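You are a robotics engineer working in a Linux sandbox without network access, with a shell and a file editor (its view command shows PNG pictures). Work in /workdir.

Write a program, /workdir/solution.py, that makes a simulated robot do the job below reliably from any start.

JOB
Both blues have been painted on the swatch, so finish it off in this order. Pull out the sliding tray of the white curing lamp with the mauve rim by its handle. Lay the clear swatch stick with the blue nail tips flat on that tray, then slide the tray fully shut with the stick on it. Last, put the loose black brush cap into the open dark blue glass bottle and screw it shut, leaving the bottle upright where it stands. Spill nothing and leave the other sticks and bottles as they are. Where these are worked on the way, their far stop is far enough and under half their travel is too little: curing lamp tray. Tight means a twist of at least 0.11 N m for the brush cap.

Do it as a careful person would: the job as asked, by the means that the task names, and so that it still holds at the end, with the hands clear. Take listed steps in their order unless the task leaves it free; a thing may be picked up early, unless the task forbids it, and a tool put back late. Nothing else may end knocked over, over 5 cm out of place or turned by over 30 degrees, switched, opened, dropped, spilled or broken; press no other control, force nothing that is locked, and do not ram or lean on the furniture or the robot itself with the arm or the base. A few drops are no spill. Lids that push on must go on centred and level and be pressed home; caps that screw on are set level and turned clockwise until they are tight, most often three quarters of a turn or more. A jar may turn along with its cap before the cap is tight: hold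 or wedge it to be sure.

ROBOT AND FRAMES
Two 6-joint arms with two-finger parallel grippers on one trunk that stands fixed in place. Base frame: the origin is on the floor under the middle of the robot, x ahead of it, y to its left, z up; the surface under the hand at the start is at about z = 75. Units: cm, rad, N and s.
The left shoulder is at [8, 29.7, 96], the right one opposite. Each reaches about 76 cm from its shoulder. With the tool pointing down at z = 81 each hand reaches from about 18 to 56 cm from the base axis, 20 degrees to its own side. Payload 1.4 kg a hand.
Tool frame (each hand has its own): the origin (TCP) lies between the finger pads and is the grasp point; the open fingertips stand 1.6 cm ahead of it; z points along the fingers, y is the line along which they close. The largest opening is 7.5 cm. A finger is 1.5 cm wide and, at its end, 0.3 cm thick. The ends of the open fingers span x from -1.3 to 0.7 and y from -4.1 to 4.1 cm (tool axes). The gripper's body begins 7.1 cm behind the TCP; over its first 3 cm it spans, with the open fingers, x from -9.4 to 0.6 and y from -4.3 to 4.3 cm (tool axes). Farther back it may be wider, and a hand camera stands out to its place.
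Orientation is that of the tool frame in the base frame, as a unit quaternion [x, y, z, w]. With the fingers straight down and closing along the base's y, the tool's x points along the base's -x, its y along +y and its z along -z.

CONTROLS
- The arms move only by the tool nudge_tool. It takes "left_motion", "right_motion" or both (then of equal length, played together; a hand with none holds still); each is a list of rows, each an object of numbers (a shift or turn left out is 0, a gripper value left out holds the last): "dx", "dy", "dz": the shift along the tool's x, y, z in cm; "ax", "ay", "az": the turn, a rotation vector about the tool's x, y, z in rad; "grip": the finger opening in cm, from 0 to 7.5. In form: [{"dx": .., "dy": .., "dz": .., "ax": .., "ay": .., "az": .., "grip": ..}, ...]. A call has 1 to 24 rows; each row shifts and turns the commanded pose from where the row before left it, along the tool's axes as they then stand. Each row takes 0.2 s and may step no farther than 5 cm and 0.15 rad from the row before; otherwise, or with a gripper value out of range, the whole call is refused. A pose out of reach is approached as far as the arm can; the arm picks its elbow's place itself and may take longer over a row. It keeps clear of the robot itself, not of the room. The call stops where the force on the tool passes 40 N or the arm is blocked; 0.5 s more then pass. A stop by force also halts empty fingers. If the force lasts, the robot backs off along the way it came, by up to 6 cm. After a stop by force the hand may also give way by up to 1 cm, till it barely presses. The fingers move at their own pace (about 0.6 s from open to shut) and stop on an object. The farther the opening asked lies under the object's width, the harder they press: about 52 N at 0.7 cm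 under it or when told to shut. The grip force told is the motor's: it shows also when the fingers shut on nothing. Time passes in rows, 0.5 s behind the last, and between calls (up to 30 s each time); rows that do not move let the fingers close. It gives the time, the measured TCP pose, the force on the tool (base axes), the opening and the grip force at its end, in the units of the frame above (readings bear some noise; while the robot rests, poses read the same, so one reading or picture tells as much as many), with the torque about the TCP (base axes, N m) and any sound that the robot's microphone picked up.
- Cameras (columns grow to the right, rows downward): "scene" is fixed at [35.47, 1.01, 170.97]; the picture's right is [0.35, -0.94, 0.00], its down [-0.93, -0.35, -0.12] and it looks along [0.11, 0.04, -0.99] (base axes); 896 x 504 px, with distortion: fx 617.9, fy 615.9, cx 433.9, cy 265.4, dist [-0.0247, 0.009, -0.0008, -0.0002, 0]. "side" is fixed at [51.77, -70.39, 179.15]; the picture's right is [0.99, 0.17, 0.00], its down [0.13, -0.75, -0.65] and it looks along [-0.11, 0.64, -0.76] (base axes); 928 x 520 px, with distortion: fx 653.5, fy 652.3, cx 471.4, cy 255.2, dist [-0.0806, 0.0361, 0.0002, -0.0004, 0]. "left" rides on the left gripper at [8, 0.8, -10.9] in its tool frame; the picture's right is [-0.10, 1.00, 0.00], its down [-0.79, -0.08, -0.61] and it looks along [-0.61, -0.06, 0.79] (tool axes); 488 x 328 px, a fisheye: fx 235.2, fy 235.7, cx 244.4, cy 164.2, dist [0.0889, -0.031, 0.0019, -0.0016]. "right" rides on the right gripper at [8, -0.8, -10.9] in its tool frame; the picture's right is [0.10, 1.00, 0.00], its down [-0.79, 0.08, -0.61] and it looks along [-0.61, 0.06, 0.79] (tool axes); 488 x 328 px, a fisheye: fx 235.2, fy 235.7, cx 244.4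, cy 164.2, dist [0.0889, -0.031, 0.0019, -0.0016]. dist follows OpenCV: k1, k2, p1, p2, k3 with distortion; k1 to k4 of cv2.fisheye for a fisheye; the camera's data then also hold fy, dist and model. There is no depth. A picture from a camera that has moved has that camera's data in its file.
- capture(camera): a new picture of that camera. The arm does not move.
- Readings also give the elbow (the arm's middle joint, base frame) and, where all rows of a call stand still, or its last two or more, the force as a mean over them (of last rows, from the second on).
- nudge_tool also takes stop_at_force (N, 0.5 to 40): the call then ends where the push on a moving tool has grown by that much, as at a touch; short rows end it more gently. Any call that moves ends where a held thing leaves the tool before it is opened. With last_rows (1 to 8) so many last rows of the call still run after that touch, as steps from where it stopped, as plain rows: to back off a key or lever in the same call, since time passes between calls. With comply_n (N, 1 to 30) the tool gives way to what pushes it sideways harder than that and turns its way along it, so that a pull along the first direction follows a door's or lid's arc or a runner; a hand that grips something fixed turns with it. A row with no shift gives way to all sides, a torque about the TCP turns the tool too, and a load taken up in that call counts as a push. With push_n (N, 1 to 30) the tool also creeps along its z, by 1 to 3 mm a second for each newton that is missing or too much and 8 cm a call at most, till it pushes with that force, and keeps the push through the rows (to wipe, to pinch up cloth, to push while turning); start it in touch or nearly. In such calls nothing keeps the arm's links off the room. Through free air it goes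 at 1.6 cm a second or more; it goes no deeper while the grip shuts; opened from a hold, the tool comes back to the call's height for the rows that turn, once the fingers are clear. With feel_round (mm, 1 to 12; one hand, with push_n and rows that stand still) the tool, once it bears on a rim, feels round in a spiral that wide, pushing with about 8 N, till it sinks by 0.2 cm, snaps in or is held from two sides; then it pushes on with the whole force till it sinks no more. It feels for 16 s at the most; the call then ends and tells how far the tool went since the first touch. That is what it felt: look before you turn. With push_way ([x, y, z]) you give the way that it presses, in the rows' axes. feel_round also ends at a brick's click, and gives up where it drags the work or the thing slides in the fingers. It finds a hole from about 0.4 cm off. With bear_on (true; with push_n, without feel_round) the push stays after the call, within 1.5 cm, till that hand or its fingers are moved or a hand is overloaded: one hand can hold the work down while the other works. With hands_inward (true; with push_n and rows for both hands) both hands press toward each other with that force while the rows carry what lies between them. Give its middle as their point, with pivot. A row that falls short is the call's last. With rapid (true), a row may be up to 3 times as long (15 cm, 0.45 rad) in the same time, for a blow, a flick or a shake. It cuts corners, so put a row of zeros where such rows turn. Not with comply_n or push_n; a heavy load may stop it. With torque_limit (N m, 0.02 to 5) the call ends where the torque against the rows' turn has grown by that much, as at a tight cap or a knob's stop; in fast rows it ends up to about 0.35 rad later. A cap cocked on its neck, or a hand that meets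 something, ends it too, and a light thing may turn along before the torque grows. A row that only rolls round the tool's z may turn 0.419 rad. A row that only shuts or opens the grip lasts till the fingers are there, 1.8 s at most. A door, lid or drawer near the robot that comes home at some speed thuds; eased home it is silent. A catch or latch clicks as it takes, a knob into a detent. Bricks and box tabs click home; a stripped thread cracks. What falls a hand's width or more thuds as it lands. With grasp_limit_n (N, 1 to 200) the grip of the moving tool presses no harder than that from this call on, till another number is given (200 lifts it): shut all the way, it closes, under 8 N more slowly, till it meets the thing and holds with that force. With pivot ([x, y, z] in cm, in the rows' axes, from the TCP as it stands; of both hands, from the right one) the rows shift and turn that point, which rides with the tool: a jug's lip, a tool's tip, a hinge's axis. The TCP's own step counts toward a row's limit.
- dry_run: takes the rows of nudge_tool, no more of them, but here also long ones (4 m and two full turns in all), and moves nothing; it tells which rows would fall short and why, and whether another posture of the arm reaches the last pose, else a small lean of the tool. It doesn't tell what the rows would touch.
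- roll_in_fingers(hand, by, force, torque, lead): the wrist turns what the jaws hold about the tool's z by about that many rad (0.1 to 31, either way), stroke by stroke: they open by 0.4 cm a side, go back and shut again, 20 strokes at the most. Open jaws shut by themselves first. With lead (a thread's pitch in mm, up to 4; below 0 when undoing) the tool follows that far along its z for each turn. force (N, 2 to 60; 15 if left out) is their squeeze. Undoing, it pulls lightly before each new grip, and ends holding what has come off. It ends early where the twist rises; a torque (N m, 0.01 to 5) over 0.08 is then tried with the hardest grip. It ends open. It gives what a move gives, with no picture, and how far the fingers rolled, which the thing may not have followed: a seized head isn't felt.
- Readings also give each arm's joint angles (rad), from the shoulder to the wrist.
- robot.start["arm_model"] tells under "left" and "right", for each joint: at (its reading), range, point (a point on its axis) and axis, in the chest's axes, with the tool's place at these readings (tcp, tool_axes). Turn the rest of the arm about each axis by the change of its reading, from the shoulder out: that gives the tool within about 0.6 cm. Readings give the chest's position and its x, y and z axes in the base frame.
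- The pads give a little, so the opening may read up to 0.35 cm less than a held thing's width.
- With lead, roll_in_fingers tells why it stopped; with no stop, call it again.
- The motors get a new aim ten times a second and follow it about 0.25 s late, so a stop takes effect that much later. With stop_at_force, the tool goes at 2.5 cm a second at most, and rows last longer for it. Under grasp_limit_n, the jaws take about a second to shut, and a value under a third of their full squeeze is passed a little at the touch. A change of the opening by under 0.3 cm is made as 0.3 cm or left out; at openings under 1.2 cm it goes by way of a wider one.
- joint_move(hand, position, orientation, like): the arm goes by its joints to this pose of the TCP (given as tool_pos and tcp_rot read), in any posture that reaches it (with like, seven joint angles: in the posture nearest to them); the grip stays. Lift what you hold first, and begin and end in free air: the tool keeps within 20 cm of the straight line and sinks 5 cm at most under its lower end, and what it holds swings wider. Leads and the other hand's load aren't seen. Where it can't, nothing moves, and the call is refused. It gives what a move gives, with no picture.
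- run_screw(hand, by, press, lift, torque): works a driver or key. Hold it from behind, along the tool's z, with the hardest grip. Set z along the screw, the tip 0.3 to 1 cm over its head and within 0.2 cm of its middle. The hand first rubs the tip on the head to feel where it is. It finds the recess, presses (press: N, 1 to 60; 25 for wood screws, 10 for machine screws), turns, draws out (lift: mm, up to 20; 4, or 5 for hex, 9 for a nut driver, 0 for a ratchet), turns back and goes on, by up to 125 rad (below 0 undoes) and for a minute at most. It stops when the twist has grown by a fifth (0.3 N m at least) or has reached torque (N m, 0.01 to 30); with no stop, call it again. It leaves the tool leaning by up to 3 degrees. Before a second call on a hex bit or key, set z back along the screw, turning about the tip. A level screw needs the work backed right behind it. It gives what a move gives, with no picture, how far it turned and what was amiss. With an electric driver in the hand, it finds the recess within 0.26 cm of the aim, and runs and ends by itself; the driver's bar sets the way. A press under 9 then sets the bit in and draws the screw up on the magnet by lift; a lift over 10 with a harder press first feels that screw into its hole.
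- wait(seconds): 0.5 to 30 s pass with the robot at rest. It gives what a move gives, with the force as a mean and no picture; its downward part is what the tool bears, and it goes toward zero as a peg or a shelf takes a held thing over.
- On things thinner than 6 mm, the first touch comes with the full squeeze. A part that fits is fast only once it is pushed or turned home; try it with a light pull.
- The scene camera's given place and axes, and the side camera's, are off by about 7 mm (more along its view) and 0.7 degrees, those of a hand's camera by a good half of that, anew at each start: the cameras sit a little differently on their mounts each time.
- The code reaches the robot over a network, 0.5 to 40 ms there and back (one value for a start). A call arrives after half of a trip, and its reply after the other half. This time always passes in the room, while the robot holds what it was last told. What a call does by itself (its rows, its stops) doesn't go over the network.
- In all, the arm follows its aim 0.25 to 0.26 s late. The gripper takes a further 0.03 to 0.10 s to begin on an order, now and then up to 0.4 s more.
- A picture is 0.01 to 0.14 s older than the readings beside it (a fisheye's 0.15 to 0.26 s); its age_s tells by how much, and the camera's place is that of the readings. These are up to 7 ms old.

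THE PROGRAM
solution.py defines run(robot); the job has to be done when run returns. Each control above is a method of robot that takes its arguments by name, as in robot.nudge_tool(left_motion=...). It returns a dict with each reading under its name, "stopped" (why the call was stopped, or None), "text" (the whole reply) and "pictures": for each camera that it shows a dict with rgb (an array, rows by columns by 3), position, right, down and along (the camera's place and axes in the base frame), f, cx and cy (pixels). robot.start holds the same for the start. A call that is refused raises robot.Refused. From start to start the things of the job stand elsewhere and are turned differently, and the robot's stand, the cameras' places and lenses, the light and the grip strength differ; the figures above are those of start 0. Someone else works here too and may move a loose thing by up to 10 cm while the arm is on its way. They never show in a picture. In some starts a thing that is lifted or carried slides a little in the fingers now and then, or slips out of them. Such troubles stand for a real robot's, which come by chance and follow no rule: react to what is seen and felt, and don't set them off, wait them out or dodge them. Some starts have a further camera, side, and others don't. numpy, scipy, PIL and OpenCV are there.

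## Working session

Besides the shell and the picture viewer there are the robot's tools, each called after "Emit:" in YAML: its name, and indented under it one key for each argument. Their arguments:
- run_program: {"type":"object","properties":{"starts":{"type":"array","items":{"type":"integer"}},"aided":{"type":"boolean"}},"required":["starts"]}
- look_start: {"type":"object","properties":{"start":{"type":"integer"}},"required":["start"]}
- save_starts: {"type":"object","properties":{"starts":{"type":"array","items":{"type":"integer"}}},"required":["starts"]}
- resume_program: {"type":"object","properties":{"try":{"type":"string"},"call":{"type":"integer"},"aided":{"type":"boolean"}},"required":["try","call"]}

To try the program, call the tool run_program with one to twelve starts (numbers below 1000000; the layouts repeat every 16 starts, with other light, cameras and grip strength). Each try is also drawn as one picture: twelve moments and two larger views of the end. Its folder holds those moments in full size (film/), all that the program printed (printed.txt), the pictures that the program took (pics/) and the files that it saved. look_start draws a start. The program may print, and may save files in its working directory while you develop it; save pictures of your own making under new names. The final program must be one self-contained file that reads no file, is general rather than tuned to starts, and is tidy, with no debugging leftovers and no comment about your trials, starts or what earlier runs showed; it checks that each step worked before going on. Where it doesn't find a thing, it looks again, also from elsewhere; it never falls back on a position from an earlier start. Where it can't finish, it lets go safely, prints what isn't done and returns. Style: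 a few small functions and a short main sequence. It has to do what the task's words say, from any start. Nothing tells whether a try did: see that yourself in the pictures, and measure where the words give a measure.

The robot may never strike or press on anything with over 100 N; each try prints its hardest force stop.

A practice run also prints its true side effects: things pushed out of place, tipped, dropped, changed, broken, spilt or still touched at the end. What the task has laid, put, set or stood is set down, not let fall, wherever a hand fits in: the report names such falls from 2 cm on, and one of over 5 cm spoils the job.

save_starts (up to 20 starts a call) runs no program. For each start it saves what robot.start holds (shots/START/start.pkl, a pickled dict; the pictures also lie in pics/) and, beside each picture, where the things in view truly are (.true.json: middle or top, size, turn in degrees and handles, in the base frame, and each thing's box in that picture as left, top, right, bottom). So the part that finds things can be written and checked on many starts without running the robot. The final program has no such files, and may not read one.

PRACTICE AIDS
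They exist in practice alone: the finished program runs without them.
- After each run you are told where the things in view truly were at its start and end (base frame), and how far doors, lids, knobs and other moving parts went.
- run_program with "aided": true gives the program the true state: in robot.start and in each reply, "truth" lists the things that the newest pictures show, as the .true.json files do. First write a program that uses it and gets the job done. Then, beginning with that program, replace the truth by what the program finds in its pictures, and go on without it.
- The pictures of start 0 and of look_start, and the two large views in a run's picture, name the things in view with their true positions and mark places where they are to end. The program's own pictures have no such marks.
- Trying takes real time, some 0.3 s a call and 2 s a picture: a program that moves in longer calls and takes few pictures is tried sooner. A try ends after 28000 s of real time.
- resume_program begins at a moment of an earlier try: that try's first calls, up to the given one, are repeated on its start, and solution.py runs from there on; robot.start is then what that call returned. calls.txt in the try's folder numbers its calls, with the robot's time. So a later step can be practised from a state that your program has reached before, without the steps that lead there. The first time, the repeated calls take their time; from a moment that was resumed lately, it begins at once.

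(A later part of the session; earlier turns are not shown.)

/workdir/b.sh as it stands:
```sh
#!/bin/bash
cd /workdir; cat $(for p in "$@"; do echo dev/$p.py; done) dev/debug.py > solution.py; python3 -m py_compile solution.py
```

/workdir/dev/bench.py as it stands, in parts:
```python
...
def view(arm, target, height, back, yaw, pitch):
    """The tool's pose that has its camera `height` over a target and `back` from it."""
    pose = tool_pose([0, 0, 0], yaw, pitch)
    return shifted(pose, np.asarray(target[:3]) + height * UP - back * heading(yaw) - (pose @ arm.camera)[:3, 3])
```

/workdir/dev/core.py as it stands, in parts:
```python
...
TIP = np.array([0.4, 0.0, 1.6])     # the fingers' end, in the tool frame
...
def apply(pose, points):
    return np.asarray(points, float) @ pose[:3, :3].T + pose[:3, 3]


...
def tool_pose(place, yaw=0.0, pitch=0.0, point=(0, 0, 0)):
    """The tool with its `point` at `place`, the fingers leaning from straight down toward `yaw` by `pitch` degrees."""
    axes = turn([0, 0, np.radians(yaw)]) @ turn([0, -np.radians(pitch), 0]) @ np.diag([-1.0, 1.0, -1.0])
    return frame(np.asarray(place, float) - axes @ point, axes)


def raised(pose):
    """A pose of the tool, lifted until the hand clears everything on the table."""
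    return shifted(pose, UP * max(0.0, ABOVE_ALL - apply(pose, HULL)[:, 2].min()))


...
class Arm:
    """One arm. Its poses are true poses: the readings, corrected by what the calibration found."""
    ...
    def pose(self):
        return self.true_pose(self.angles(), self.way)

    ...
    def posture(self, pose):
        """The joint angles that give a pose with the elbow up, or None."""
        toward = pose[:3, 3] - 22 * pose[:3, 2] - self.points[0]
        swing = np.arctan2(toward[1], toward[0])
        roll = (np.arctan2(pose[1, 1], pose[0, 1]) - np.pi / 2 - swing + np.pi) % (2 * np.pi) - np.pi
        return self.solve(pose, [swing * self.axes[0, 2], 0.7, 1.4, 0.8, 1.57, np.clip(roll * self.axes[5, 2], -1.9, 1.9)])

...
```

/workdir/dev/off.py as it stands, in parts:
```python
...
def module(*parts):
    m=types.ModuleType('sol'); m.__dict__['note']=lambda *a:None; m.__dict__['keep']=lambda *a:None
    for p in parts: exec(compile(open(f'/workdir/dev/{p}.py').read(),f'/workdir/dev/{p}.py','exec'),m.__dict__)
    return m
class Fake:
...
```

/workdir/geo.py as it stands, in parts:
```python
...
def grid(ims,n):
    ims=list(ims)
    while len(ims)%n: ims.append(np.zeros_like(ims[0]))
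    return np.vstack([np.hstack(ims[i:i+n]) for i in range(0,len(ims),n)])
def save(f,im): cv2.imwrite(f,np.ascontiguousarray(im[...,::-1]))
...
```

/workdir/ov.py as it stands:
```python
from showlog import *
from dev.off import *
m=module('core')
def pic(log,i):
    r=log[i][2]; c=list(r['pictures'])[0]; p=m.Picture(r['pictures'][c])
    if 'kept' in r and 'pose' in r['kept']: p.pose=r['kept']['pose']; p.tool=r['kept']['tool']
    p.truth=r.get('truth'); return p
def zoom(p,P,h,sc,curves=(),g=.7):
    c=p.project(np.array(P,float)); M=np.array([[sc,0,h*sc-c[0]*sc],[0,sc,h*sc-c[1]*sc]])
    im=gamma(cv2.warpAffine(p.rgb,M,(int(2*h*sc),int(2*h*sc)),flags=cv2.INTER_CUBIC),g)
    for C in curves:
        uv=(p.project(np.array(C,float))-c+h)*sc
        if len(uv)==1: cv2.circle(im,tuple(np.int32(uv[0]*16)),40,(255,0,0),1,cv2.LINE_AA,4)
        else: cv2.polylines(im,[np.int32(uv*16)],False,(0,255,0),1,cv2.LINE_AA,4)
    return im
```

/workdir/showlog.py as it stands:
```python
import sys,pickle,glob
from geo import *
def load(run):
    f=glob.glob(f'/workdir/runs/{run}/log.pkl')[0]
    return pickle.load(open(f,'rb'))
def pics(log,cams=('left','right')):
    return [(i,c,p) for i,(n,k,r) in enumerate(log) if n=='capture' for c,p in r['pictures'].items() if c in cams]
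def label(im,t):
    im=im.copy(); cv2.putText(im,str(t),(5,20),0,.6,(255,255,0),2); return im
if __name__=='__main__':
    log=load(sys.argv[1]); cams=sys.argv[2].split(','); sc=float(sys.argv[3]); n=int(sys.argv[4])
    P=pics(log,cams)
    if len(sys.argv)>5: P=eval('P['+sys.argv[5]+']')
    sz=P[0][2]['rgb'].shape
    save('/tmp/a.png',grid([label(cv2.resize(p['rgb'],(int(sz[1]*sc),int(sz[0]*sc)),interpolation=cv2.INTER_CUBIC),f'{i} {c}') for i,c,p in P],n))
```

Emit:
run_program:
  starts: [0,11]
  aided: true

```text
start 0: the program ran to its end; ended at 90 s after 52 calls; force stops 0; side effects: none; picture: runs/012_start0/film.png
truly, at the start (base frame, cm): curing lamp tray middle [70.7, 14.5, 76.2], slid to 0.0 (shut 0.0, open 12.5); blue swatch stick middle [45.8, 19.4, 75.2], turned -151.0 degrees; curing lamp bed top [72.0, 14.5, 76.2], turned -90.0 degrees; blue polish bottle middle [46.3, 1.4, 77.6], turned -166.0 degrees; brush cap middle [41.7, -10.2, 75.9], turned -90.0 degrees; practice tip stick middle [51.3, 40.3, 75.2], turned -90.0 degrees; practice tip stick middle [54.4, 40.2, 75.2], turned -92.0 degrees; practice tip stick middle [57.5, 39.0, 75.2], turned -89.0 degrees; thirty second button middle [67.5, 18.1, 84.3], slid to -0.0 (shut 0.0, open 0.2); sixty second button middle [67.5, 14.5, 84.3], slid to -0.0 (shut 0.0, open 0.2); dryer fan middle [67.6, 37.5, 83.2], turned to -0.0 degrees (shut 0.0, open 360.0); ninety-nine second button middle [67.5, 10.9, 84.3], slid to -0.0 (shut 0.0, open 0.2); yellow swatch stick middle [59.5, -2.4, 75.3], turned 179.0 degrees; nail dryer middle [68.0, 37.5, 79.9], turned -90.0 degrees; brush cap middle [57.8, -22.4, 76.0], turned -47.0 degrees; green swatch stick middle [58.1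, -26.3, 75.3], turned -177.0 degrees
truly, at the end (base frame, cm): curing lamp tray middle [70.7, 14.5, 76.2], slid to 0.0 (shut 0.0, open 12.5); blue swatch stick middle [45.8, 19.4, 75.2], turned -151.0 degrees; curing lamp bed top [72.0, 14.5, 76.2], turned -90.0 degrees; blue polish bottle middle [46.3, 1.4, 77.6], turned -166.0 degrees; practice tip stick middle [51.3, 40.3, 75.2], turned -90.0 degrees; practice tip stick middle [54.4, 40.2, 75.2], turned -92.0 degrees; purple swatch stick middle [57.6, -43.5, 75.3], turned -178.0 degrees; lint-free wipe middle [55.6, -51.6, 75.0], its own corners [[52.2, -48.7, 75.0], [52.8, -54.9, 75.0], [59.0, -54.5, 75.0], [58.4, -48.3, 75.0]], 100% lying open; pink swatch stick middle [57.8, -37.2, 75.3], turned -179.0 degrees; orange swatch stick middle [58.2, -40.3, 75.3], turned 178.0 degrees; practice tip stick middle [57.5, 39.0, 75.2], turned -89.0 degrees; lint-free wipe middle [53.9, -59.1, 75.0], its own corners [[51.1, -55.6, 75.0], [50.5, -61.8, 75.1], [56.7, -62.6, 75.0], [57.3, -56.4, 75.1]], 100% lying open; brush cap middle [57.8, -22.4, 76.0], turned -47.0 degrees; brush cap middle [41.7, -10.2, 75.9], turned -90.0 degrees; green swatch stick middle [58.1, -26.3, 75.3], turned -177.0 degrees; dryer fan middle [67.6, 37.5, 83.2], turned to -0.0 degrees (shut 0.0, open 360.0)
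truly, parts that move: curing lamp tray slides from 0 (shut) to 125 (open) mm: 0 at the start, 0 to 0 on the way, 0 at the end; thirty second button slides from 0 (shut) to 2 (open) mm: -0 at the start, -0 to -0 on the way, -0 at the end; sixty second button slides from 0 (shut) to 2 (open) mm: -0 at the start, -0 to -0 on the way, -0 at the end; dryer fan turns from 0 (shut) to 360 (open) degrees: -0 at the start, -0 to -0 on the way, -0 at the end; ninety-nine second button slides from 0 (shut) to 2 (open) mm: -0 at the start, -0 to -0 on the way, -0 at the end; dryer switch turns from -12 (shut) to 12 (open) degrees: -12 at the start, -12 to -12 on the way, -12 at the end
Traceback (most recent call last):
  File "solution.py", line 590, in run
    try: _run(_spy)
         ~~~~^^^^^^
  File "solution.py", line 542, in run
    a.travel(view(a,h,21,13,0,20)); s,h=locate(a.look(),HANDLE,h,3,10); note('handle',s,h)
    ~~~~~~~~^^^^^^^^^^^^^^^^^^^^^^
  File "solution.py", line 265, in travel
    raise Failed(f"the {self.side} arm can't reach there")
<run_path>.Failed: the left arm can't reach there

start 11: the program ran to its end; ended at 88 s after 52 calls; force stops 0; side effects: none; picture: runs/012_start11/film.png
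truly, at the start (base frame, cm): curing lamp tray middle [65.7, 4.5, 76.2], slid to 0.0 (shut 0.0, open 12.5); blue swatch stick middle [38.9, 11.0, 75.2], turned 16.0 degrees; blue polish bottle middle [30.9, -24.7, 77.6], turned -100.0 degrees; brush cap middle [36.7, -20.2, 75.9], turned -90.0 degrees; practice tip stick middle [46.3, 30.3, 75.2], turned -90.0 degrees; practice tip stick middle [49.4, 30.2, 75.2], turned -92.0 degrees; brush cap middle [52.8, -32.4, 76.0], turned -47.0 degrees; practice tip stick middle [52.5, 29.0, 75.2], turned -89.0 degrees; green swatch stick middle [53.1, -36.3, 75.3], turned -177.0 degrees; yellow swatch stick middle [54.5, -12.4, 75.3], turned 179.0 degrees; spray bottle middle [56.6, 67.0, 100.5], turned -160.0 degrees; blue gel bottle middle [60.4, -33.9, 77.7], turned -4.0 degrees; dryer fan middle [62.6, 27.5, 83.2], turned to -0.0 degrees (shut 0.0, open 360.0); flowered work mat middle [60.8, -33.0, 75.1], turned -90.0 degrees; pink swatch stick middle [52.8, -47.2, 75.3], turned -179.0 degrees; brush cap middle [63.1, -39.6, 79.3], turned -117.0 degrees
truly, at the end (base frame, cm): curing lamp tray middle [65.7, 4.5, 76.2], slid to 0.0 (shut 0.0, open 12.5); blue swatch stick middle [38.9, 11.0, 75.2], turned 16.0 degrees; curing lamp bed top [67.0, 4.5, 76.2], turned -90.0 degrees; blue polish bottle middle [30.9, -24.7, 77.6], turned -100.0 degrees; practice tip stick middle [46.3, 30.3, 75.2], turned -90.0 degrees; brush cap middle [36.7, -20.2, 75.9], turned -90.0 degrees; brush cap middle [52.8, -32.4, 76.0], turned -47.0 degrees; practice tip stick middle [49.4, 30.2, 75.2], turned -92.0 degrees; pink swatch stick middle [52.8, -47.2, 75.3], turned -179.0 degrees; green swatch stick middle [53.1, -36.3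, 75.3], turned -177.0 degrees; orange swatch stick middle [53.1, -50.3, 75.3], turned 178.0 degrees; purple swatch stick middle [52.5, -53.5, 75.3], turned -178.0 degrees; practice tip stick middle [52.5, 29.0, 75.2], turned -89.0 degrees; spray bottle middle [56.6, 67.0, 100.5], turned -160.0 degrees; lint-free wipe middle [50.6, -61.6, 75.0], its own corners [[47.2, -58.7, 75.0], [47.8, -64.9, 75.0], [54.0, -64.5, 75.0], [53.4, -58.3, 75.0]], 100% lying open; brush cap middle [63.1, -39.6, 79.3], turned -117.0 degrees
truly, parts that move: curing lamp tray slides from 0 (shut) to 125 (open) mm: 0 at the start, 0 to 0 on the way, 0 at the end; dryer fan turns from 0 (shut) to 360 (open) degrees: -0 at the start, -0 to -0 on the way, -0 at the end; ninety-nine second button slides from 0 (shut) to 2 (open) mm: -0 at the start, -0 to -0 on the way, -0 at the end; sixty second button slides from 0 (shut) to 2 (open) mm: -0 at the start, -0 to -0 on the way, -0 at the end; thirty second button slides from 0 (shut) to 2 (open) mm: -0 at the start, -0 to -0 on the way, -0 at the end; dryer switch turns from -12 (shut) to 12 (open) degrees: -12 at the start, -12 to -12 on the way, -12 at the end
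Traceback (most recent call last):
  File "solution.py", line 590, in run
    try: _run(_spy)
         ~~~~^^^^^^
  File "solution.py", line 542, in run
    a.travel(view(a,h,21,13,0,20)); s,h=locate(a.look(),HANDLE,h,3,10); note('handle',s,h)
    ~~~~~~~~^^^^^^^^^^^^^^^^^^^^^^
  File "solution.py", line 265, in travel
    raise Failed(f"the {self.side} arm can't reach there")
<run_path>.Failed: the left arm can't reach there
```

```bash
cd /workdir; cat runs/012*/notes.txt; cat > /tmp/v.py <<'E'
import sys; sys.path.insert(0,'/workdir')
from dev.cache import *
mod=module('core','calib','see','bench'); globals().update({k:v for k,v in mod.__dict__.items() if k[0]!='_' and k not in('Picture',)})
log=load('012_start0'); L=Arm(Fake(log[0][2]),'left'); R=Arm(Fake(log[0][2]),'right')
print(L.range.T,R.range.T)
H=[(61.8,14.5),(61.8,4.5),(56.8,4.5),(56.8,9.5)]
def e(a,T):
    q=a.posture(T); return '  -  ' if q is None else '%.2f '%q[2]
for hg,bk,yaw,pitch in((21,13,0,20),(20,16,-10,20),(20,16,-20,20),(19,17,-15,25),(18,16,-15,30),(20,15,-25,25),(18,18,-15,30)):
    print(hg,bk,yaw,pitch,[e(L,view(L,[*h,75],hg,bk,yaw,pitch)) for h in H],view(L,[*H[0],75],hg,bk,yaw,pitch)[:3,3])
for x in(0,-4,-12):
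  print(x,[e(L,tool_pose([h[0]+x-.3,h[1],75.7],0,39,TIP))+e(L,raised(tool_pose([h[0]+x-.3,h[1],75.7],0,39,TIP))) for h in H])
print('right hand on the lamp')
for yaw in(20,35,50):
  for pitch in(45,55,65,80):
    print(yaw,pitch,[e(R,tool_pose([h[0]+4.5,h[1]-7,84.2],yaw,pitch,TIP)) for h in H],[e(R,tool_pose([h[0]+2.7,h[1]-8.5,81],yaw,pitch,TIP)) for h in H])
E
python3 /tmp/v.py
```

```text
52 calib [ 1.16 -0.05  1.11  0.25  0.66 -0.49  0.15 -1.37 -1.07 -0.76  0.54  0.67  0.93 -0.66 -1.12] [ 1.49  1.42 -0.83  1.02  0.3  -1.82 -0.73  1.24  0.51 -0.05 -0.05 -1.35 -0.89  1.32  0.51] [ 0.47 -1.99  0.18 -1.37 -1.23  0.9 ]
52 agreeing 1.0
52 handle 0.7904149889945984 [61.22 14.42 75.    0.  ] [[61.8, 14.5, 76.5]]
52 calib [-0.43 -0.12 -1.56 -1.01 -0.49 -0.92  0.71  0.2  -1.24 -0.49 -0.29  0.07  0.8   0.34 -0.27] [ 1.1   0.03  0.58  0.06  0.47 -1.09 -0.59 -0.39  0.    0.61 -0.32  0.13  0.15  1.83  0.22] [ 0.57  0.1   0.49  0.52  0.31 -1.02]
52 agreeing 1.0
52 handle 0.7769883275032043 [56.72  4.45 75.    1.  ] [[56.8, 4.5, 76.5]]
[[-2.58 -1.54  0.03 -1.54  0.03 -2.06]
 [ 3.02  2.06  3.05  1.54  3.11  2.06]] [[-2.58 -1.54  0.03 -1.54  0.03 -2.06]
 [ 3.02  2.06  3.05  1.54  3.11  2.06]]
21 13 0 20 ['  -  ', '  -  ', '  -  ', '0.66 '] [60.05 13.72 88.46]
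20 16 -10 20 ['0.79 ', '  -  ', '0.86 ', '1.09 '] [56.99 14.56 87.46]
20 16 -20 20 ['0.81 ', '  -  ', '0.92 ', '1.13 '] [57.07 15.39 87.46]
19 17 -15 25 ['1.09 ', '0.63 ', '1.14 ', '1.32 '] [56.64 15.07 87.47]
18 16 -15 30 ['1.15 ', '0.74 ', '1.20 ', '1.37 '] [58.11 14.68 87.53]
20 15 -25 25 ['0.84 ', '  -  ', '0.96 ', '1.16 '] [58.63 15.12 88.47]
18 18 -15 30 ['1.30 ', '0.98 ', '1.34 ', '1.49 '] [56.18 15.2  87.53]
0 ['1.36 1.20 ', '1.00 0.78 ', '1.37 1.21 ', '1.54 1.39 ']
-4 ['1.61 1.47 ', '1.30 1.14 ', '1.59 1.44 ', '1.75 1.61 ']
-12 ['2.01 1.87 ', '1.73 1.59 ', '1.94 1.79 ', '2.10 1.95 ']
right hand on the lamp
20 45 ['  -  ', '0.65 ', '1.17 ', '0.92 '] ['  -  ', '1.02 ', '1.39 ', '1.20 ']
20 55 ['  -  ', '1.13 ', '1.47 ', '1.28 '] ['0.88 ', '1.34 ', '1.64 ', '1.48 ']
20 65 ['0.95 ', '1.39 ', '1.68 ', '1.52 '] ['1.19 ', '1.55 ', '1.82 ', '1.67 ']
20 80 ['1.25 ', '1.60 ', '1.86 ', '1.71 '] ['1.40 ', '1.72 ', '1.96 ', '1.82 ']
35 45 ['  -  ', '0.61 ', '1.16 ', '0.94 '] ['  -  ', '0.99 ', '1.38 ', '1.21 ']
35 55 ['0.47 ', '1.11 ', '1.46 ', '1.30 '] ['0.92 ', '1.32 ', '1.63 ', '1.49 ']
35 65 ['1.00 ', '1.37 ', '1.67 ', '1.54 '] ['1.22 ', '1.53 ', '1.81 ', '1.68 ']
35 80 ['1.28 ', '1.59 ', '1.85 ', '1.73 '] ['1.43 ', '1.70 ', '1.95 ', '1.84 ']
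50 45 ['  -  ', '  -  ', '1.06 ', '0.84 '] ['  -  ', '0.84 ', '1.29 ', '1.14 ']
50 55 ['  -  ', '0.96 ', '1.37 ', '1.22 '] ['0.81 ', '1.20 ', '1.54 ', '1.42 ']
50 65 ['0.88 ', '1.24 ', '1.58 ', '1.46 '] ['1.13 ', '1.42 ', '1.72 ', '1.61 ']
50 80 ['1.20 ', '1.47 ', '1.76 ', '1.66 '] ['1.35 ', '1.58 ', '1.86 ', '1.77 ']
```

```bash
cd /workdir; sed -i 's/view(a,h,21,13,0,20)/view(a,h,18,16,-15,30)/' dev/e6.py; ./b.sh core calib see bench e6
```

```text
(no output)
```

Emit:
run_program:
  starts: [0,11]
  aided: true

```text
start 0: the program ran to its end; ended at 150 s after 96 calls; force stops 0; side effects: none; picture: runs/013_start0/film.png
truly, at the start (base frame, cm): curing lamp tray middle [70.7, 14.5, 76.2], slid to 0.0 (shut 0.0, open 12.5); blue swatch stick middle [45.8, 19.4, 75.2], turned -151.0 degrees; curing lamp bed top [72.0, 14.5, 76.2], turned -90.0 degrees; blue polish bottle middle [46.3, 1.4, 77.6], turned -166.0 degrees; brush cap middle [41.7, -10.2, 75.9], turned -90.0 degrees; practice tip stick middle [51.3, 40.3, 75.2], turned -90.0 degrees; practice tip stick middle [54.4, 40.2, 75.2], turned -92.0 degrees; practice tip stick middle [57.5, 39.0, 75.2], turned -89.0 degrees; thirty second button middle [67.5, 18.1, 84.3], slid to -0.0 (shut 0.0, open 0.2); sixty second button middle [67.5, 14.5, 84.3], slid to -0.0 (shut 0.0, open 0.2); dryer fan middle [67.6, 37.5, 83.2], turned to -0.0 degrees (shut 0.0, open 360.0); ninety-nine second button middle [67.5, 10.9, 84.3], slid to -0.0 (shut 0.0, open 0.2); yellow swatch stick middle [59.5, -2.4, 75.3], turned 179.0 degrees; nail dryer middle [68.0, 37.5, 79.9], turned -90.0 degrees; brush cap middle [57.8, -22.4, 76.0], turned -47.0 degrees; green swatch stick middle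 [58.1, -26.3, 75.3], turned -177.0 degrees
truly, at the end (base frame, cm): curing lamp tray middle [70.7, 14.5, 76.2], slid to -0.0 (shut 0.0, open 12.5); blue swatch stick middle [45.8, 19.4, 75.2], turned -151.0 degrees; blue polish bottle middle [46.3, 1.4, 77.6], turned -166.0 degrees; practice tip stick middle [51.3, 40.3, 75.2], turned -90.0 degrees; practice tip stick middle [54.4, 40.2, 75.2], turned -92.0 degrees; purple swatch stick middle [57.6, -43.5, 75.3], turned -178.0 degrees; practice tip stick middle [57.5, 39.0, 75.2], turned -89.0 degrees; lint-free wipe middle [55.6, -51.6, 75.0], its own corners [[52.2, -48.7, 75.0], [52.8, -54.9, 75.0], [59.0, -54.5, 75.0], [58.4, -48.3, 75.0]], 100% lying open; pink swatch stick middle [57.8, -37.2, 75.3], turned -179.0 degrees; orange swatch stick middle [58.2, -40.3, 75.3], turned 178.0 degrees; lint-free wipe middle [53.9, -59.1, 75.0], its own corners [[51.1, -55.6, 75.0], [50.5, -61.8, 75.1], [56.7, -62.6, 75.0], [57.3, -56.4, 75.1]], 100% lying open; brush cap middle [57.8, -22.4, 76.0], turned -47.0 degrees; green swatch stick middle [58.1, -26.3, 75.3], turned -177.0 degrees; brush cap middle [41.7, -10.2, 75.9], turned -90.0 degrees; dryer fan middle [67.6, 37.5, 83.2], turned to -0.0 degrees (shut 0.0, open 360.0); cleanser dispenser lid middle [68.2, -52.5, 85.0], turned to 0.0 degrees (shut 0.0, open 125.0)
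truly, parts that move: curing lamp tray slides from 0 (shut) to 125 (open) mm: 0 at the start, 0 to 0 on the way, -0 at the end; thirty second button slides from 0 (shut) to 2 (open) mm: -0 at the start, -0 to -0 on the way, -0 at the end; sixty second button slides from 0 (shut) to 2 (open) mm: -0 at the start, -0 to -0 on the way, -0 at the end; dryer fan turns from 0 (shut) to 360 (open) degrees: -0 at the start, -0 to -0 on the way, -0 at the end; ninety-nine second button slides from 0 (shut) to 2 (open) mm: -0 at the start, -0 to -0 on the way, -0 at the end; dryer switch turns from -12 (shut) to 12 (open) degrees: -12 at the start, -12 to -12 on the way, -12 at the end; cleanser dispenser lid turns from 0 (shut) to 125 (open) degrees: 0 at the start, 0 to 0 on the way, 0 at the end

start 11: the program ran to its end; ended at 144 s after 93 calls; force stops 0; side effects: none; picture: runs/013_start11/film.png
truly, at the start (base frame, cm): curing lamp tray middle [65.7, 4.5, 76.2], slid to 0.0 (shut 0.0, open 12.5); blue swatch stick middle [38.9, 11.0, 75.2], turned 16.0 degrees; blue polish bottle middle [30.9, -24.7, 77.6], turned -100.0 degrees; brush cap middle [36.7, -20.2, 75.9], turned -90.0 degrees; practice tip stick middle [46.3, 30.3, 75.2], turned -90.0 degrees; practice tip stick middle [49.4, 30.2, 75.2], turned -92.0 degrees; brush cap middle [52.8, -32.4, 76.0], turned -47.0 degrees; practice tip stick middle [52.5, 29.0, 75.2], turned -89.0 degrees; green swatch stick middle [53.1, -36.3, 75.3], turned -177.0 degrees; yellow swatch stick middle [54.5, -12.4, 75.3], turned 179.0 degrees; spray bottle middle [56.6, 67.0, 100.5], turned -160.0 degrees; blue gel bottle middle [60.4, -33.9, 77.7], turned -4.0 degrees; dryer fan middle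 [62.6, 27.5, 83.2], turned to -0.0 degrees (shut 0.0, open 360.0); flowered work mat middle [60.8, -33.0, 75.1], turned -90.0 degrees; pink swatch stick middle [52.8, -47.2, 75.3], turned -179.0 degrees; brush cap middle [63.1, -39.6, 79.3], turned -117.0 degrees
truly, at the end (base frame, cm): curing lamp tray middle [65.7, 4.5, 76.2], slid to 0.0 (shut 0.0, open 12.5); blue swatch stick middle [38.9, 11.0, 75.2], turned 16.0 degrees; curing lamp bed top [67.0, 4.5, 76.2], turned -90.0 degrees; blue polish bottle middle [30.9, -24.7, 77.6], turned -100.0 degrees; practice tip stick middle [46.3, 30.3, 75.2], turned -90.0 degrees; brush cap middle [36.7, -20.2, 75.9], turned -90.0 degrees; practice tip stick middle [49.4, 30.2, 75.2], turned -92.0 degrees; brush cap middle [52.8, -32.4, 76.0], turned -47.0 degrees; pink swatch stick middle [52.8, -47.2, 75.3], turned -179.0 degrees; green swatch stick middle [53.1, -36.3, 75.3], turned -177.0 degrees; orange swatch stick middle [53.1, -50.3, 75.3], turned 178.0 degrees; purple swatch stick middle [52.5, -53.5, 75.3], turned -178.0 degrees; practice tip stick middle [52.5, 29.0, 75.2], turned -89.0 degrees; spray bottle middle [56.6, 67.0, 100.5], turned -160.0 degrees; lint-free wipe middle [50.6, -61.6, 75.0], its own corners [[47.2, -58.7, 75.0], [47.8, -64.9, 75.0], [54.0, -64.5, 75.0], [53.4, -58.3, 75.0]], 100% lying open; brush cap middle [63.1, -39.6, 79.3], turned -117.0 degrees
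truly, parts that move: curing lamp tray slides from 0 (shut) to 125 (open) mm: 0 at the start, 0 to 0 on the way, 0 at the end; dryer fan turns from 0 (shut) to 360 (open) degrees: -0 at the start, -0 to -0 on the way, -0 at the end; ninety-nine second button slides from 0 (shut) to 2 (open) mm: -0 at the start, -0 to -0 on the way, -0 at the end; sixty second button slides from 0 (shut) to 2 (open) mm: -0 at the start, -0 to -0 on the way, -0 at the end; thirty second button slides from 0 (shut) to 2 (open) mm: -0 at the start, -0 to -0 on the way, -0 at the end; dryer switch turns from -12 (shut) to 12 (open) degrees: -12 at the start, -12 to -12 on the way, -12 at the end
```

```bash
cd /workdir; grep -v glide runs/013*/notes.txt | cut -d: -f2-
```

```text
52 calib [ 1.17 -0.19  1.32  0.26  0.7  -0.52  0.17 -1.36 -1.63 -0.82  0.5   0.63  0.8  -0.51 -0.85] [ 1.53  1.65 -1.14  1.03  0.28 -1.8  -0.74  1.23  0.63 -0.06 -0.06 -1.24 -0.88  1.35  0.59] [ 0.45 -1.93  0.3  -1.38 -1.2   0.84]
52 agreeing 1.0
52 handle 0.7959409952163696 [61.16 14.4  75.    0.  ] [[61.8, 14.5, 76.5]]
57 handle 0.7170790433883667 [61.11 14.57 75.    1.  ]
66 before miss [0.39 0.36 0.45] F [-1.2  0.4 -0.6] M [-0.04 -0.03 -0.04] open 7.52 0.0
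69    LAMP before 0.0 [[61.8, 14.5, 76.5]] [-1.0, 0.0, 0.0] [67.5, 14.5, 84.3] [67.5, 18.1, 84.3]
74 at miss [ 1.63 -1.76  5.64] F [-5.2  1.1  2.4] M [-0.01 -0.11  0.09] open 7.52 0.0
77    LAMP at 0.0 [[61.8, 14.5, 76.5]] [-1.0, 0.0, 0.0] [67.5, 14.5, 84.3] [67.5, 18.1, 84.3]
78 shut miss [ 2.13 -1.57  5.42] F [-5.   0.7  0.9] M [-0.02 -0.05  0.03] open 0.0 33.1
81    LAMP shut -0.0 [[61.8, 14.5, 76.5]] [-1.0, 0.0, 0.0] [67.5, 14.5, 84.3] [67.5, 18.1, 84.3]
82 pull 0.5 miss [2.1  0.01 1.14] F [ 4.9 -1.8 -1.9] M [ 0.03  0.   -0.01] open 0.0 33.5
83    LAMP 0.5 -0.0 [[61.8, 14.5, 76.5]] [-1.0, 0.0, 0.0] [67.5, 14.5, 84.3] [67.5, 18.1, 84.3]
84 pull 1 miss [1.59 1.04 0.18] F [ 5.7 -1.  -1.3] M [ 0.03  0.07 -0.06] open 0.0 33.7
85    LAMP 1 -0.0 [[61.8, 14.5, 76.5]] [-1.0, 0.0, 0.0] [67.5, 14.5, 84.3] [67.5, 18.1, 84.3]
86 pull 1.5 miss [1.52 1.43 0.9 ] F [ 8.2 -2.4 -4.3] M [ 0.04  0.07 -0.04] open 0.0 33.8
87    LAMP 1.5 -0.0 [[61.8, 14.5, 76.5]] [-1.0, 0.0, 0.0] [67.5, 14.5, 84.3] [67.5, 18.1, 84.3]
89 pull 2.5 miss [1.44 1.45 0.29] F [ 6.1 -3.2 -3.9] M [ 0.03  0.01 -0.04] open 0.0 33.4
90    LAMP 2.5 -0.0 [[61.8, 14.5, 76.5]] [-1.0, 0.0, 0.0] [67.5, 14.5, 84.3] [67.5, 18.1, 84.3]
96    LAMP end -0.0 [[61.8, 14.5, 76.5]] [-1.0, 0.0, 0.0] [67.5, 14.5, 84.3] [67.5, 18.1, 84.3]
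52 calib [-0.62 -0.18 -1.39 -1.03 -0.49 -0.93  0.75  0.26 -1.3  -0.5  -0.28  0.07  0.83  0.33 -0.23] [ 0.95 -0.2   0.56  0.09  0.49 -1.11 -0.67 -0.38  0.03  0.61 -0.28  0.08  0.27  1.86  0.14] [ 0.37  0.08  0.4   0.48  0.42 -0.97]
52 agreeing 1.0
52 handle 0.777772068977356 [56.8  4.5 75.   1. ] [[56.8, 4.5, 76.5]]
57 handle 0.6580182313919067 [56.99  4.57 75.    2.  ]
65 before miss [ 0.02 -0.64  0.06] F [-4.   2.1 -0.3] M [-0.04 -0.04  0.03] open 7.5 0.1
68    LAMP before 0.0 [[56.8, 4.5, 76.5]] [-1.0, 0.0, 0.0] [62.5, 4.5, 84.3] [62.5, 8.1, 84.3]
69 at miss [ 3.42 -4.3   7.51] F [-4.4  3.   1.8] M [-0.07 -0.07  0.09] open 7.5 0.1
72    LAMP at 0.0 [[56.8, 4.5, 76.5]] [-1.0, 0.0, 0.0] [62.5, 4.5, 84.3] [62.5, 8.1, 84.3]
73 shut miss [ 3.24 -4.51  7.32] F [-4.5  2.4  0.9] M [-0.02 -0.01  0.04] open 0.0 32.7
76    LAMP shut 0.0 [[56.8, 4.5, 76.5]] [-1.0, 0.0, 0.0] [62.5, 4.5, 84.3] [62.5, 8.1, 84.3]
79 pull 0.5 miss [-0.59 -4.76  4.6 ] F [-7.3  3.1  2.6] M [-0.01 -0.06  0.07] open 0.0 32.5
80    LAMP 0.5 0.0 [[56.8, 4.5, 76.5]] [-1.0, 0.0, 0.0] [62.5, 4.5, 84.3] [62.5, 8.1, 84.3]
81 pull 1 miss [ 2.4  -3.01  2.78] F [ 6.3 -4.5 -1.8] M [ 0.12  0.1  -0.03] open 0.0 33.0
82    LAMP 1 -0.0 [[56.8, 4.5, 76.5]] [-1.0, 0.0, 0.0] [62.5, 4.5, 84.3] [62.5, 8.1, 84.3]
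83 pull 1.5 miss [ 2.38 -1.13  1.18] F [ 3.7 -2.3 -1.5] M [-0.01  0.01 -0.05] open 0.0 32.3
84    LAMP 1.5 0.0 [[56.8, 4.5, 76.5]] [-1.0, 0.0, 0.0] [62.5, 4.5, 84.3] [62.5, 8.1, 84.3]
86 pull 2.5 miss [ 3.16 -1.74  1.13] F [ 4.5 -3.1 -1.9] M [ 0.02  0.08 -0.03] open 0.0 32.0
87    LAMP 2.5 0.0 [[56.8, 4.5, 76.5]] [-1.0, 0.0, 0.0] [62.5, 4.5, 84.3] [62.5, 8.1, 84.3]
93    LAMP end 0.0 [[56.8, 4.5, 76.5]] [-1.0, 0.0, 0.0] [62.5, 4.5, 84.3] [62.5, 8.1, 84.3]
```

```bash
cd /workdir; grep glide runs/013*/notes.txt | cut -d: -f2-; python3 showlog.py 013_start0 left 1.2 3 '-4:'; cp /tmp/a.png /tmp/b.png; python3 showlog.py 013_start11 left 1.2 3 '-3:'; python3 -c "
import cv2,numpy as np
a,b=cv2.imread('/tmp/b.png'),cv2.imread('/tmp/a.png'); cv2.imwrite('/tmp/a.png',np.vstack([a,b]))"
```

```text
70    glide [ 2.1  -1.49  5.6 ] [-9.6  3.2  1.9]
71    glide [ 2.05 -2.22  4.23] [-5.8  2.1  1.4]
72    glide [ 2.09 -1.96  5.14] [-4.8  1.4  1.3]
73    glide [ 2.15 -1.81  5.03] [-5.9  2.1  1.3]
74    glide [ 1.63 -1.76  5.64] [-5.2  1.1  2.4]
82    glide [2.1  0.01 1.14] [ 4.9 -1.8 -1.9]
84    glide [1.59 1.04 0.18] [ 5.7 -1.  -1.3]
86    glide [1.52 1.43 0.9 ] [ 8.2 -2.4 -4.3]
88    glide [ 1.56  1.19 -0.05] [ 5.1 -0.9 -2.6]
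89    glide [1.44 1.45 0.29] [ 6.1 -3.2 -3.9]
69    glide [ 3.42 -4.3   7.51] [-4.4  3.   1.8]
77    glide [ 1.49 -4.49  3.27] [-3.8  2.4  0.1]
78    glide [ 2.66 -4.73  4.27] [-10.    4.9   2.8]
79    glide [-0.59 -4.76  4.6 ] [-7.3  3.1  2.6]
81    glide [ 2.4  -3.01  2.78] [ 6.3 -4.5 -1.8]
83    glide [ 2.38 -1.13  1.18] [ 3.7 -2.3 -1.5]
85    glide [ 2.51 -0.05  0.75] [ 4.7 -2.9 -0.8]
86    glide [ 3.16 -1.74  1.13] [ 4.5 -3.1 -1.9]
```

View /tmp/a.png

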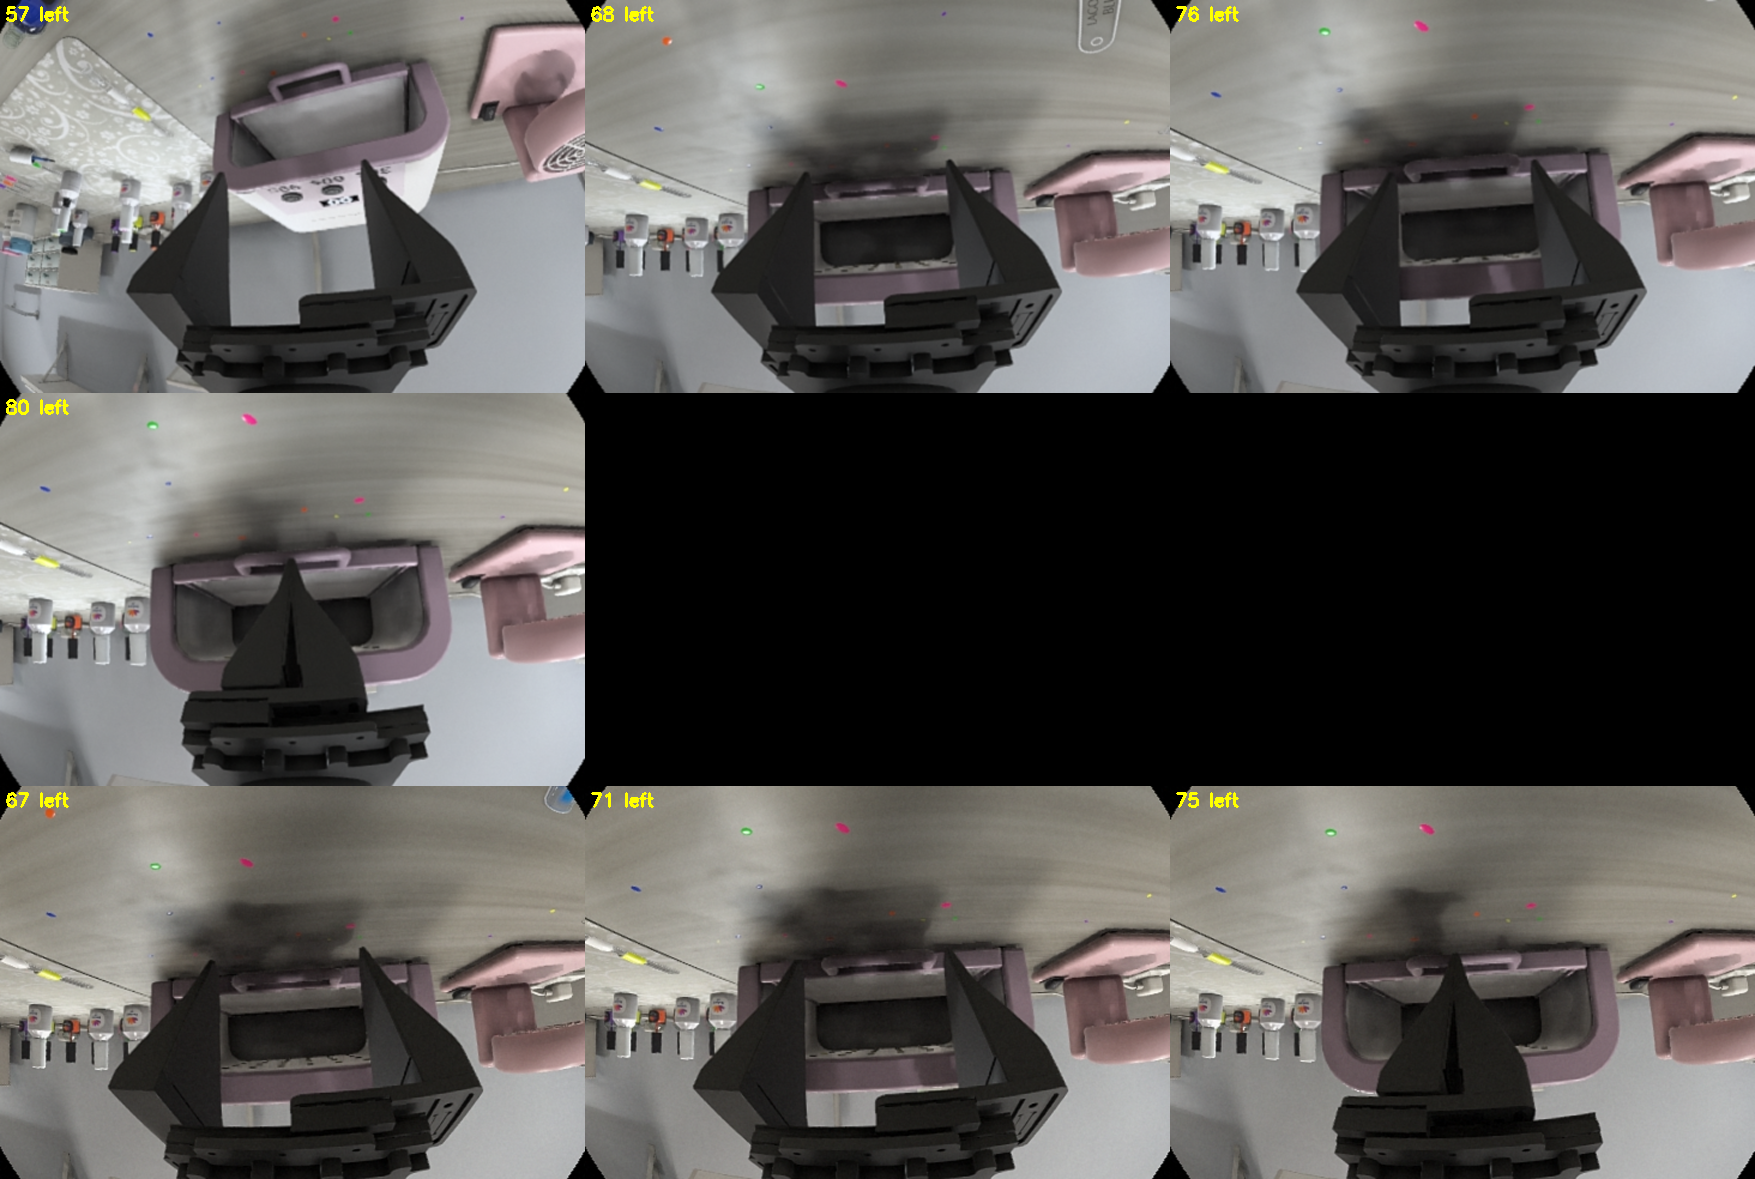

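```bash
cd /workdir; cat > /tmp/v.py <<'E'
import sys; sys.path.insert(0,'/workdir')
from ov import *
ims=[]
for run,h,ids in(('013_start0',[61.11,14.57],(57,68,76,80)),('013_start11',[56.99,4.57],(57,67,71,75))):
    log=load(run)
    for i in ids:
        p=pic(log,i); H=np.array([*h,76.5]); U=H+np.array([[2.1,-2.95,0],[0,-2.95,0],[0,2.95,0],[2.1,2.95,0]]); lip=H+np.array([[2.05,-7.7,.3],[2.05,7.7,.3]])
        op=3.76 if i<ids[-1] else 0
        tips=[[m.apply(p.tool,[.4,s*op,1.6])] for s in(-1,1)]
        print(run,i,m.apply(p.tool,[.4,0,1.6]),p.pose[:3,3])
        ims.append(zoom(p,H,70,3.1,[U,lip,*tips],.5))
save('/tmp/a.png',grid(ims,4))
E
python3 /tmp/v.py
```

```text
013_start0 57 [58.48 14.   85.77] [45.61 18.41 93.01]
013_start0 68 [58.85 14.56 75.75] [44.3  15.12 80.81]
013_start0 76 [61.   14.39 76.29] [46.4  14.92 81.2 ]
013_start0 80 [61.02 14.39 76.25] [46.42 14.97 81.17]
013_start11 57 [53.57  4.33 85.95] [41.44  8.58 92.95]
013_start11 67 [54.7   4.41 75.73] [40.9   4.93 80.59]
013_start11 71 [55.46  4.06 76.47] [41.58  4.66 81.09]
013_start11 75 [55.44  4.04 76.43] [41.57  4.64 81.05]
```

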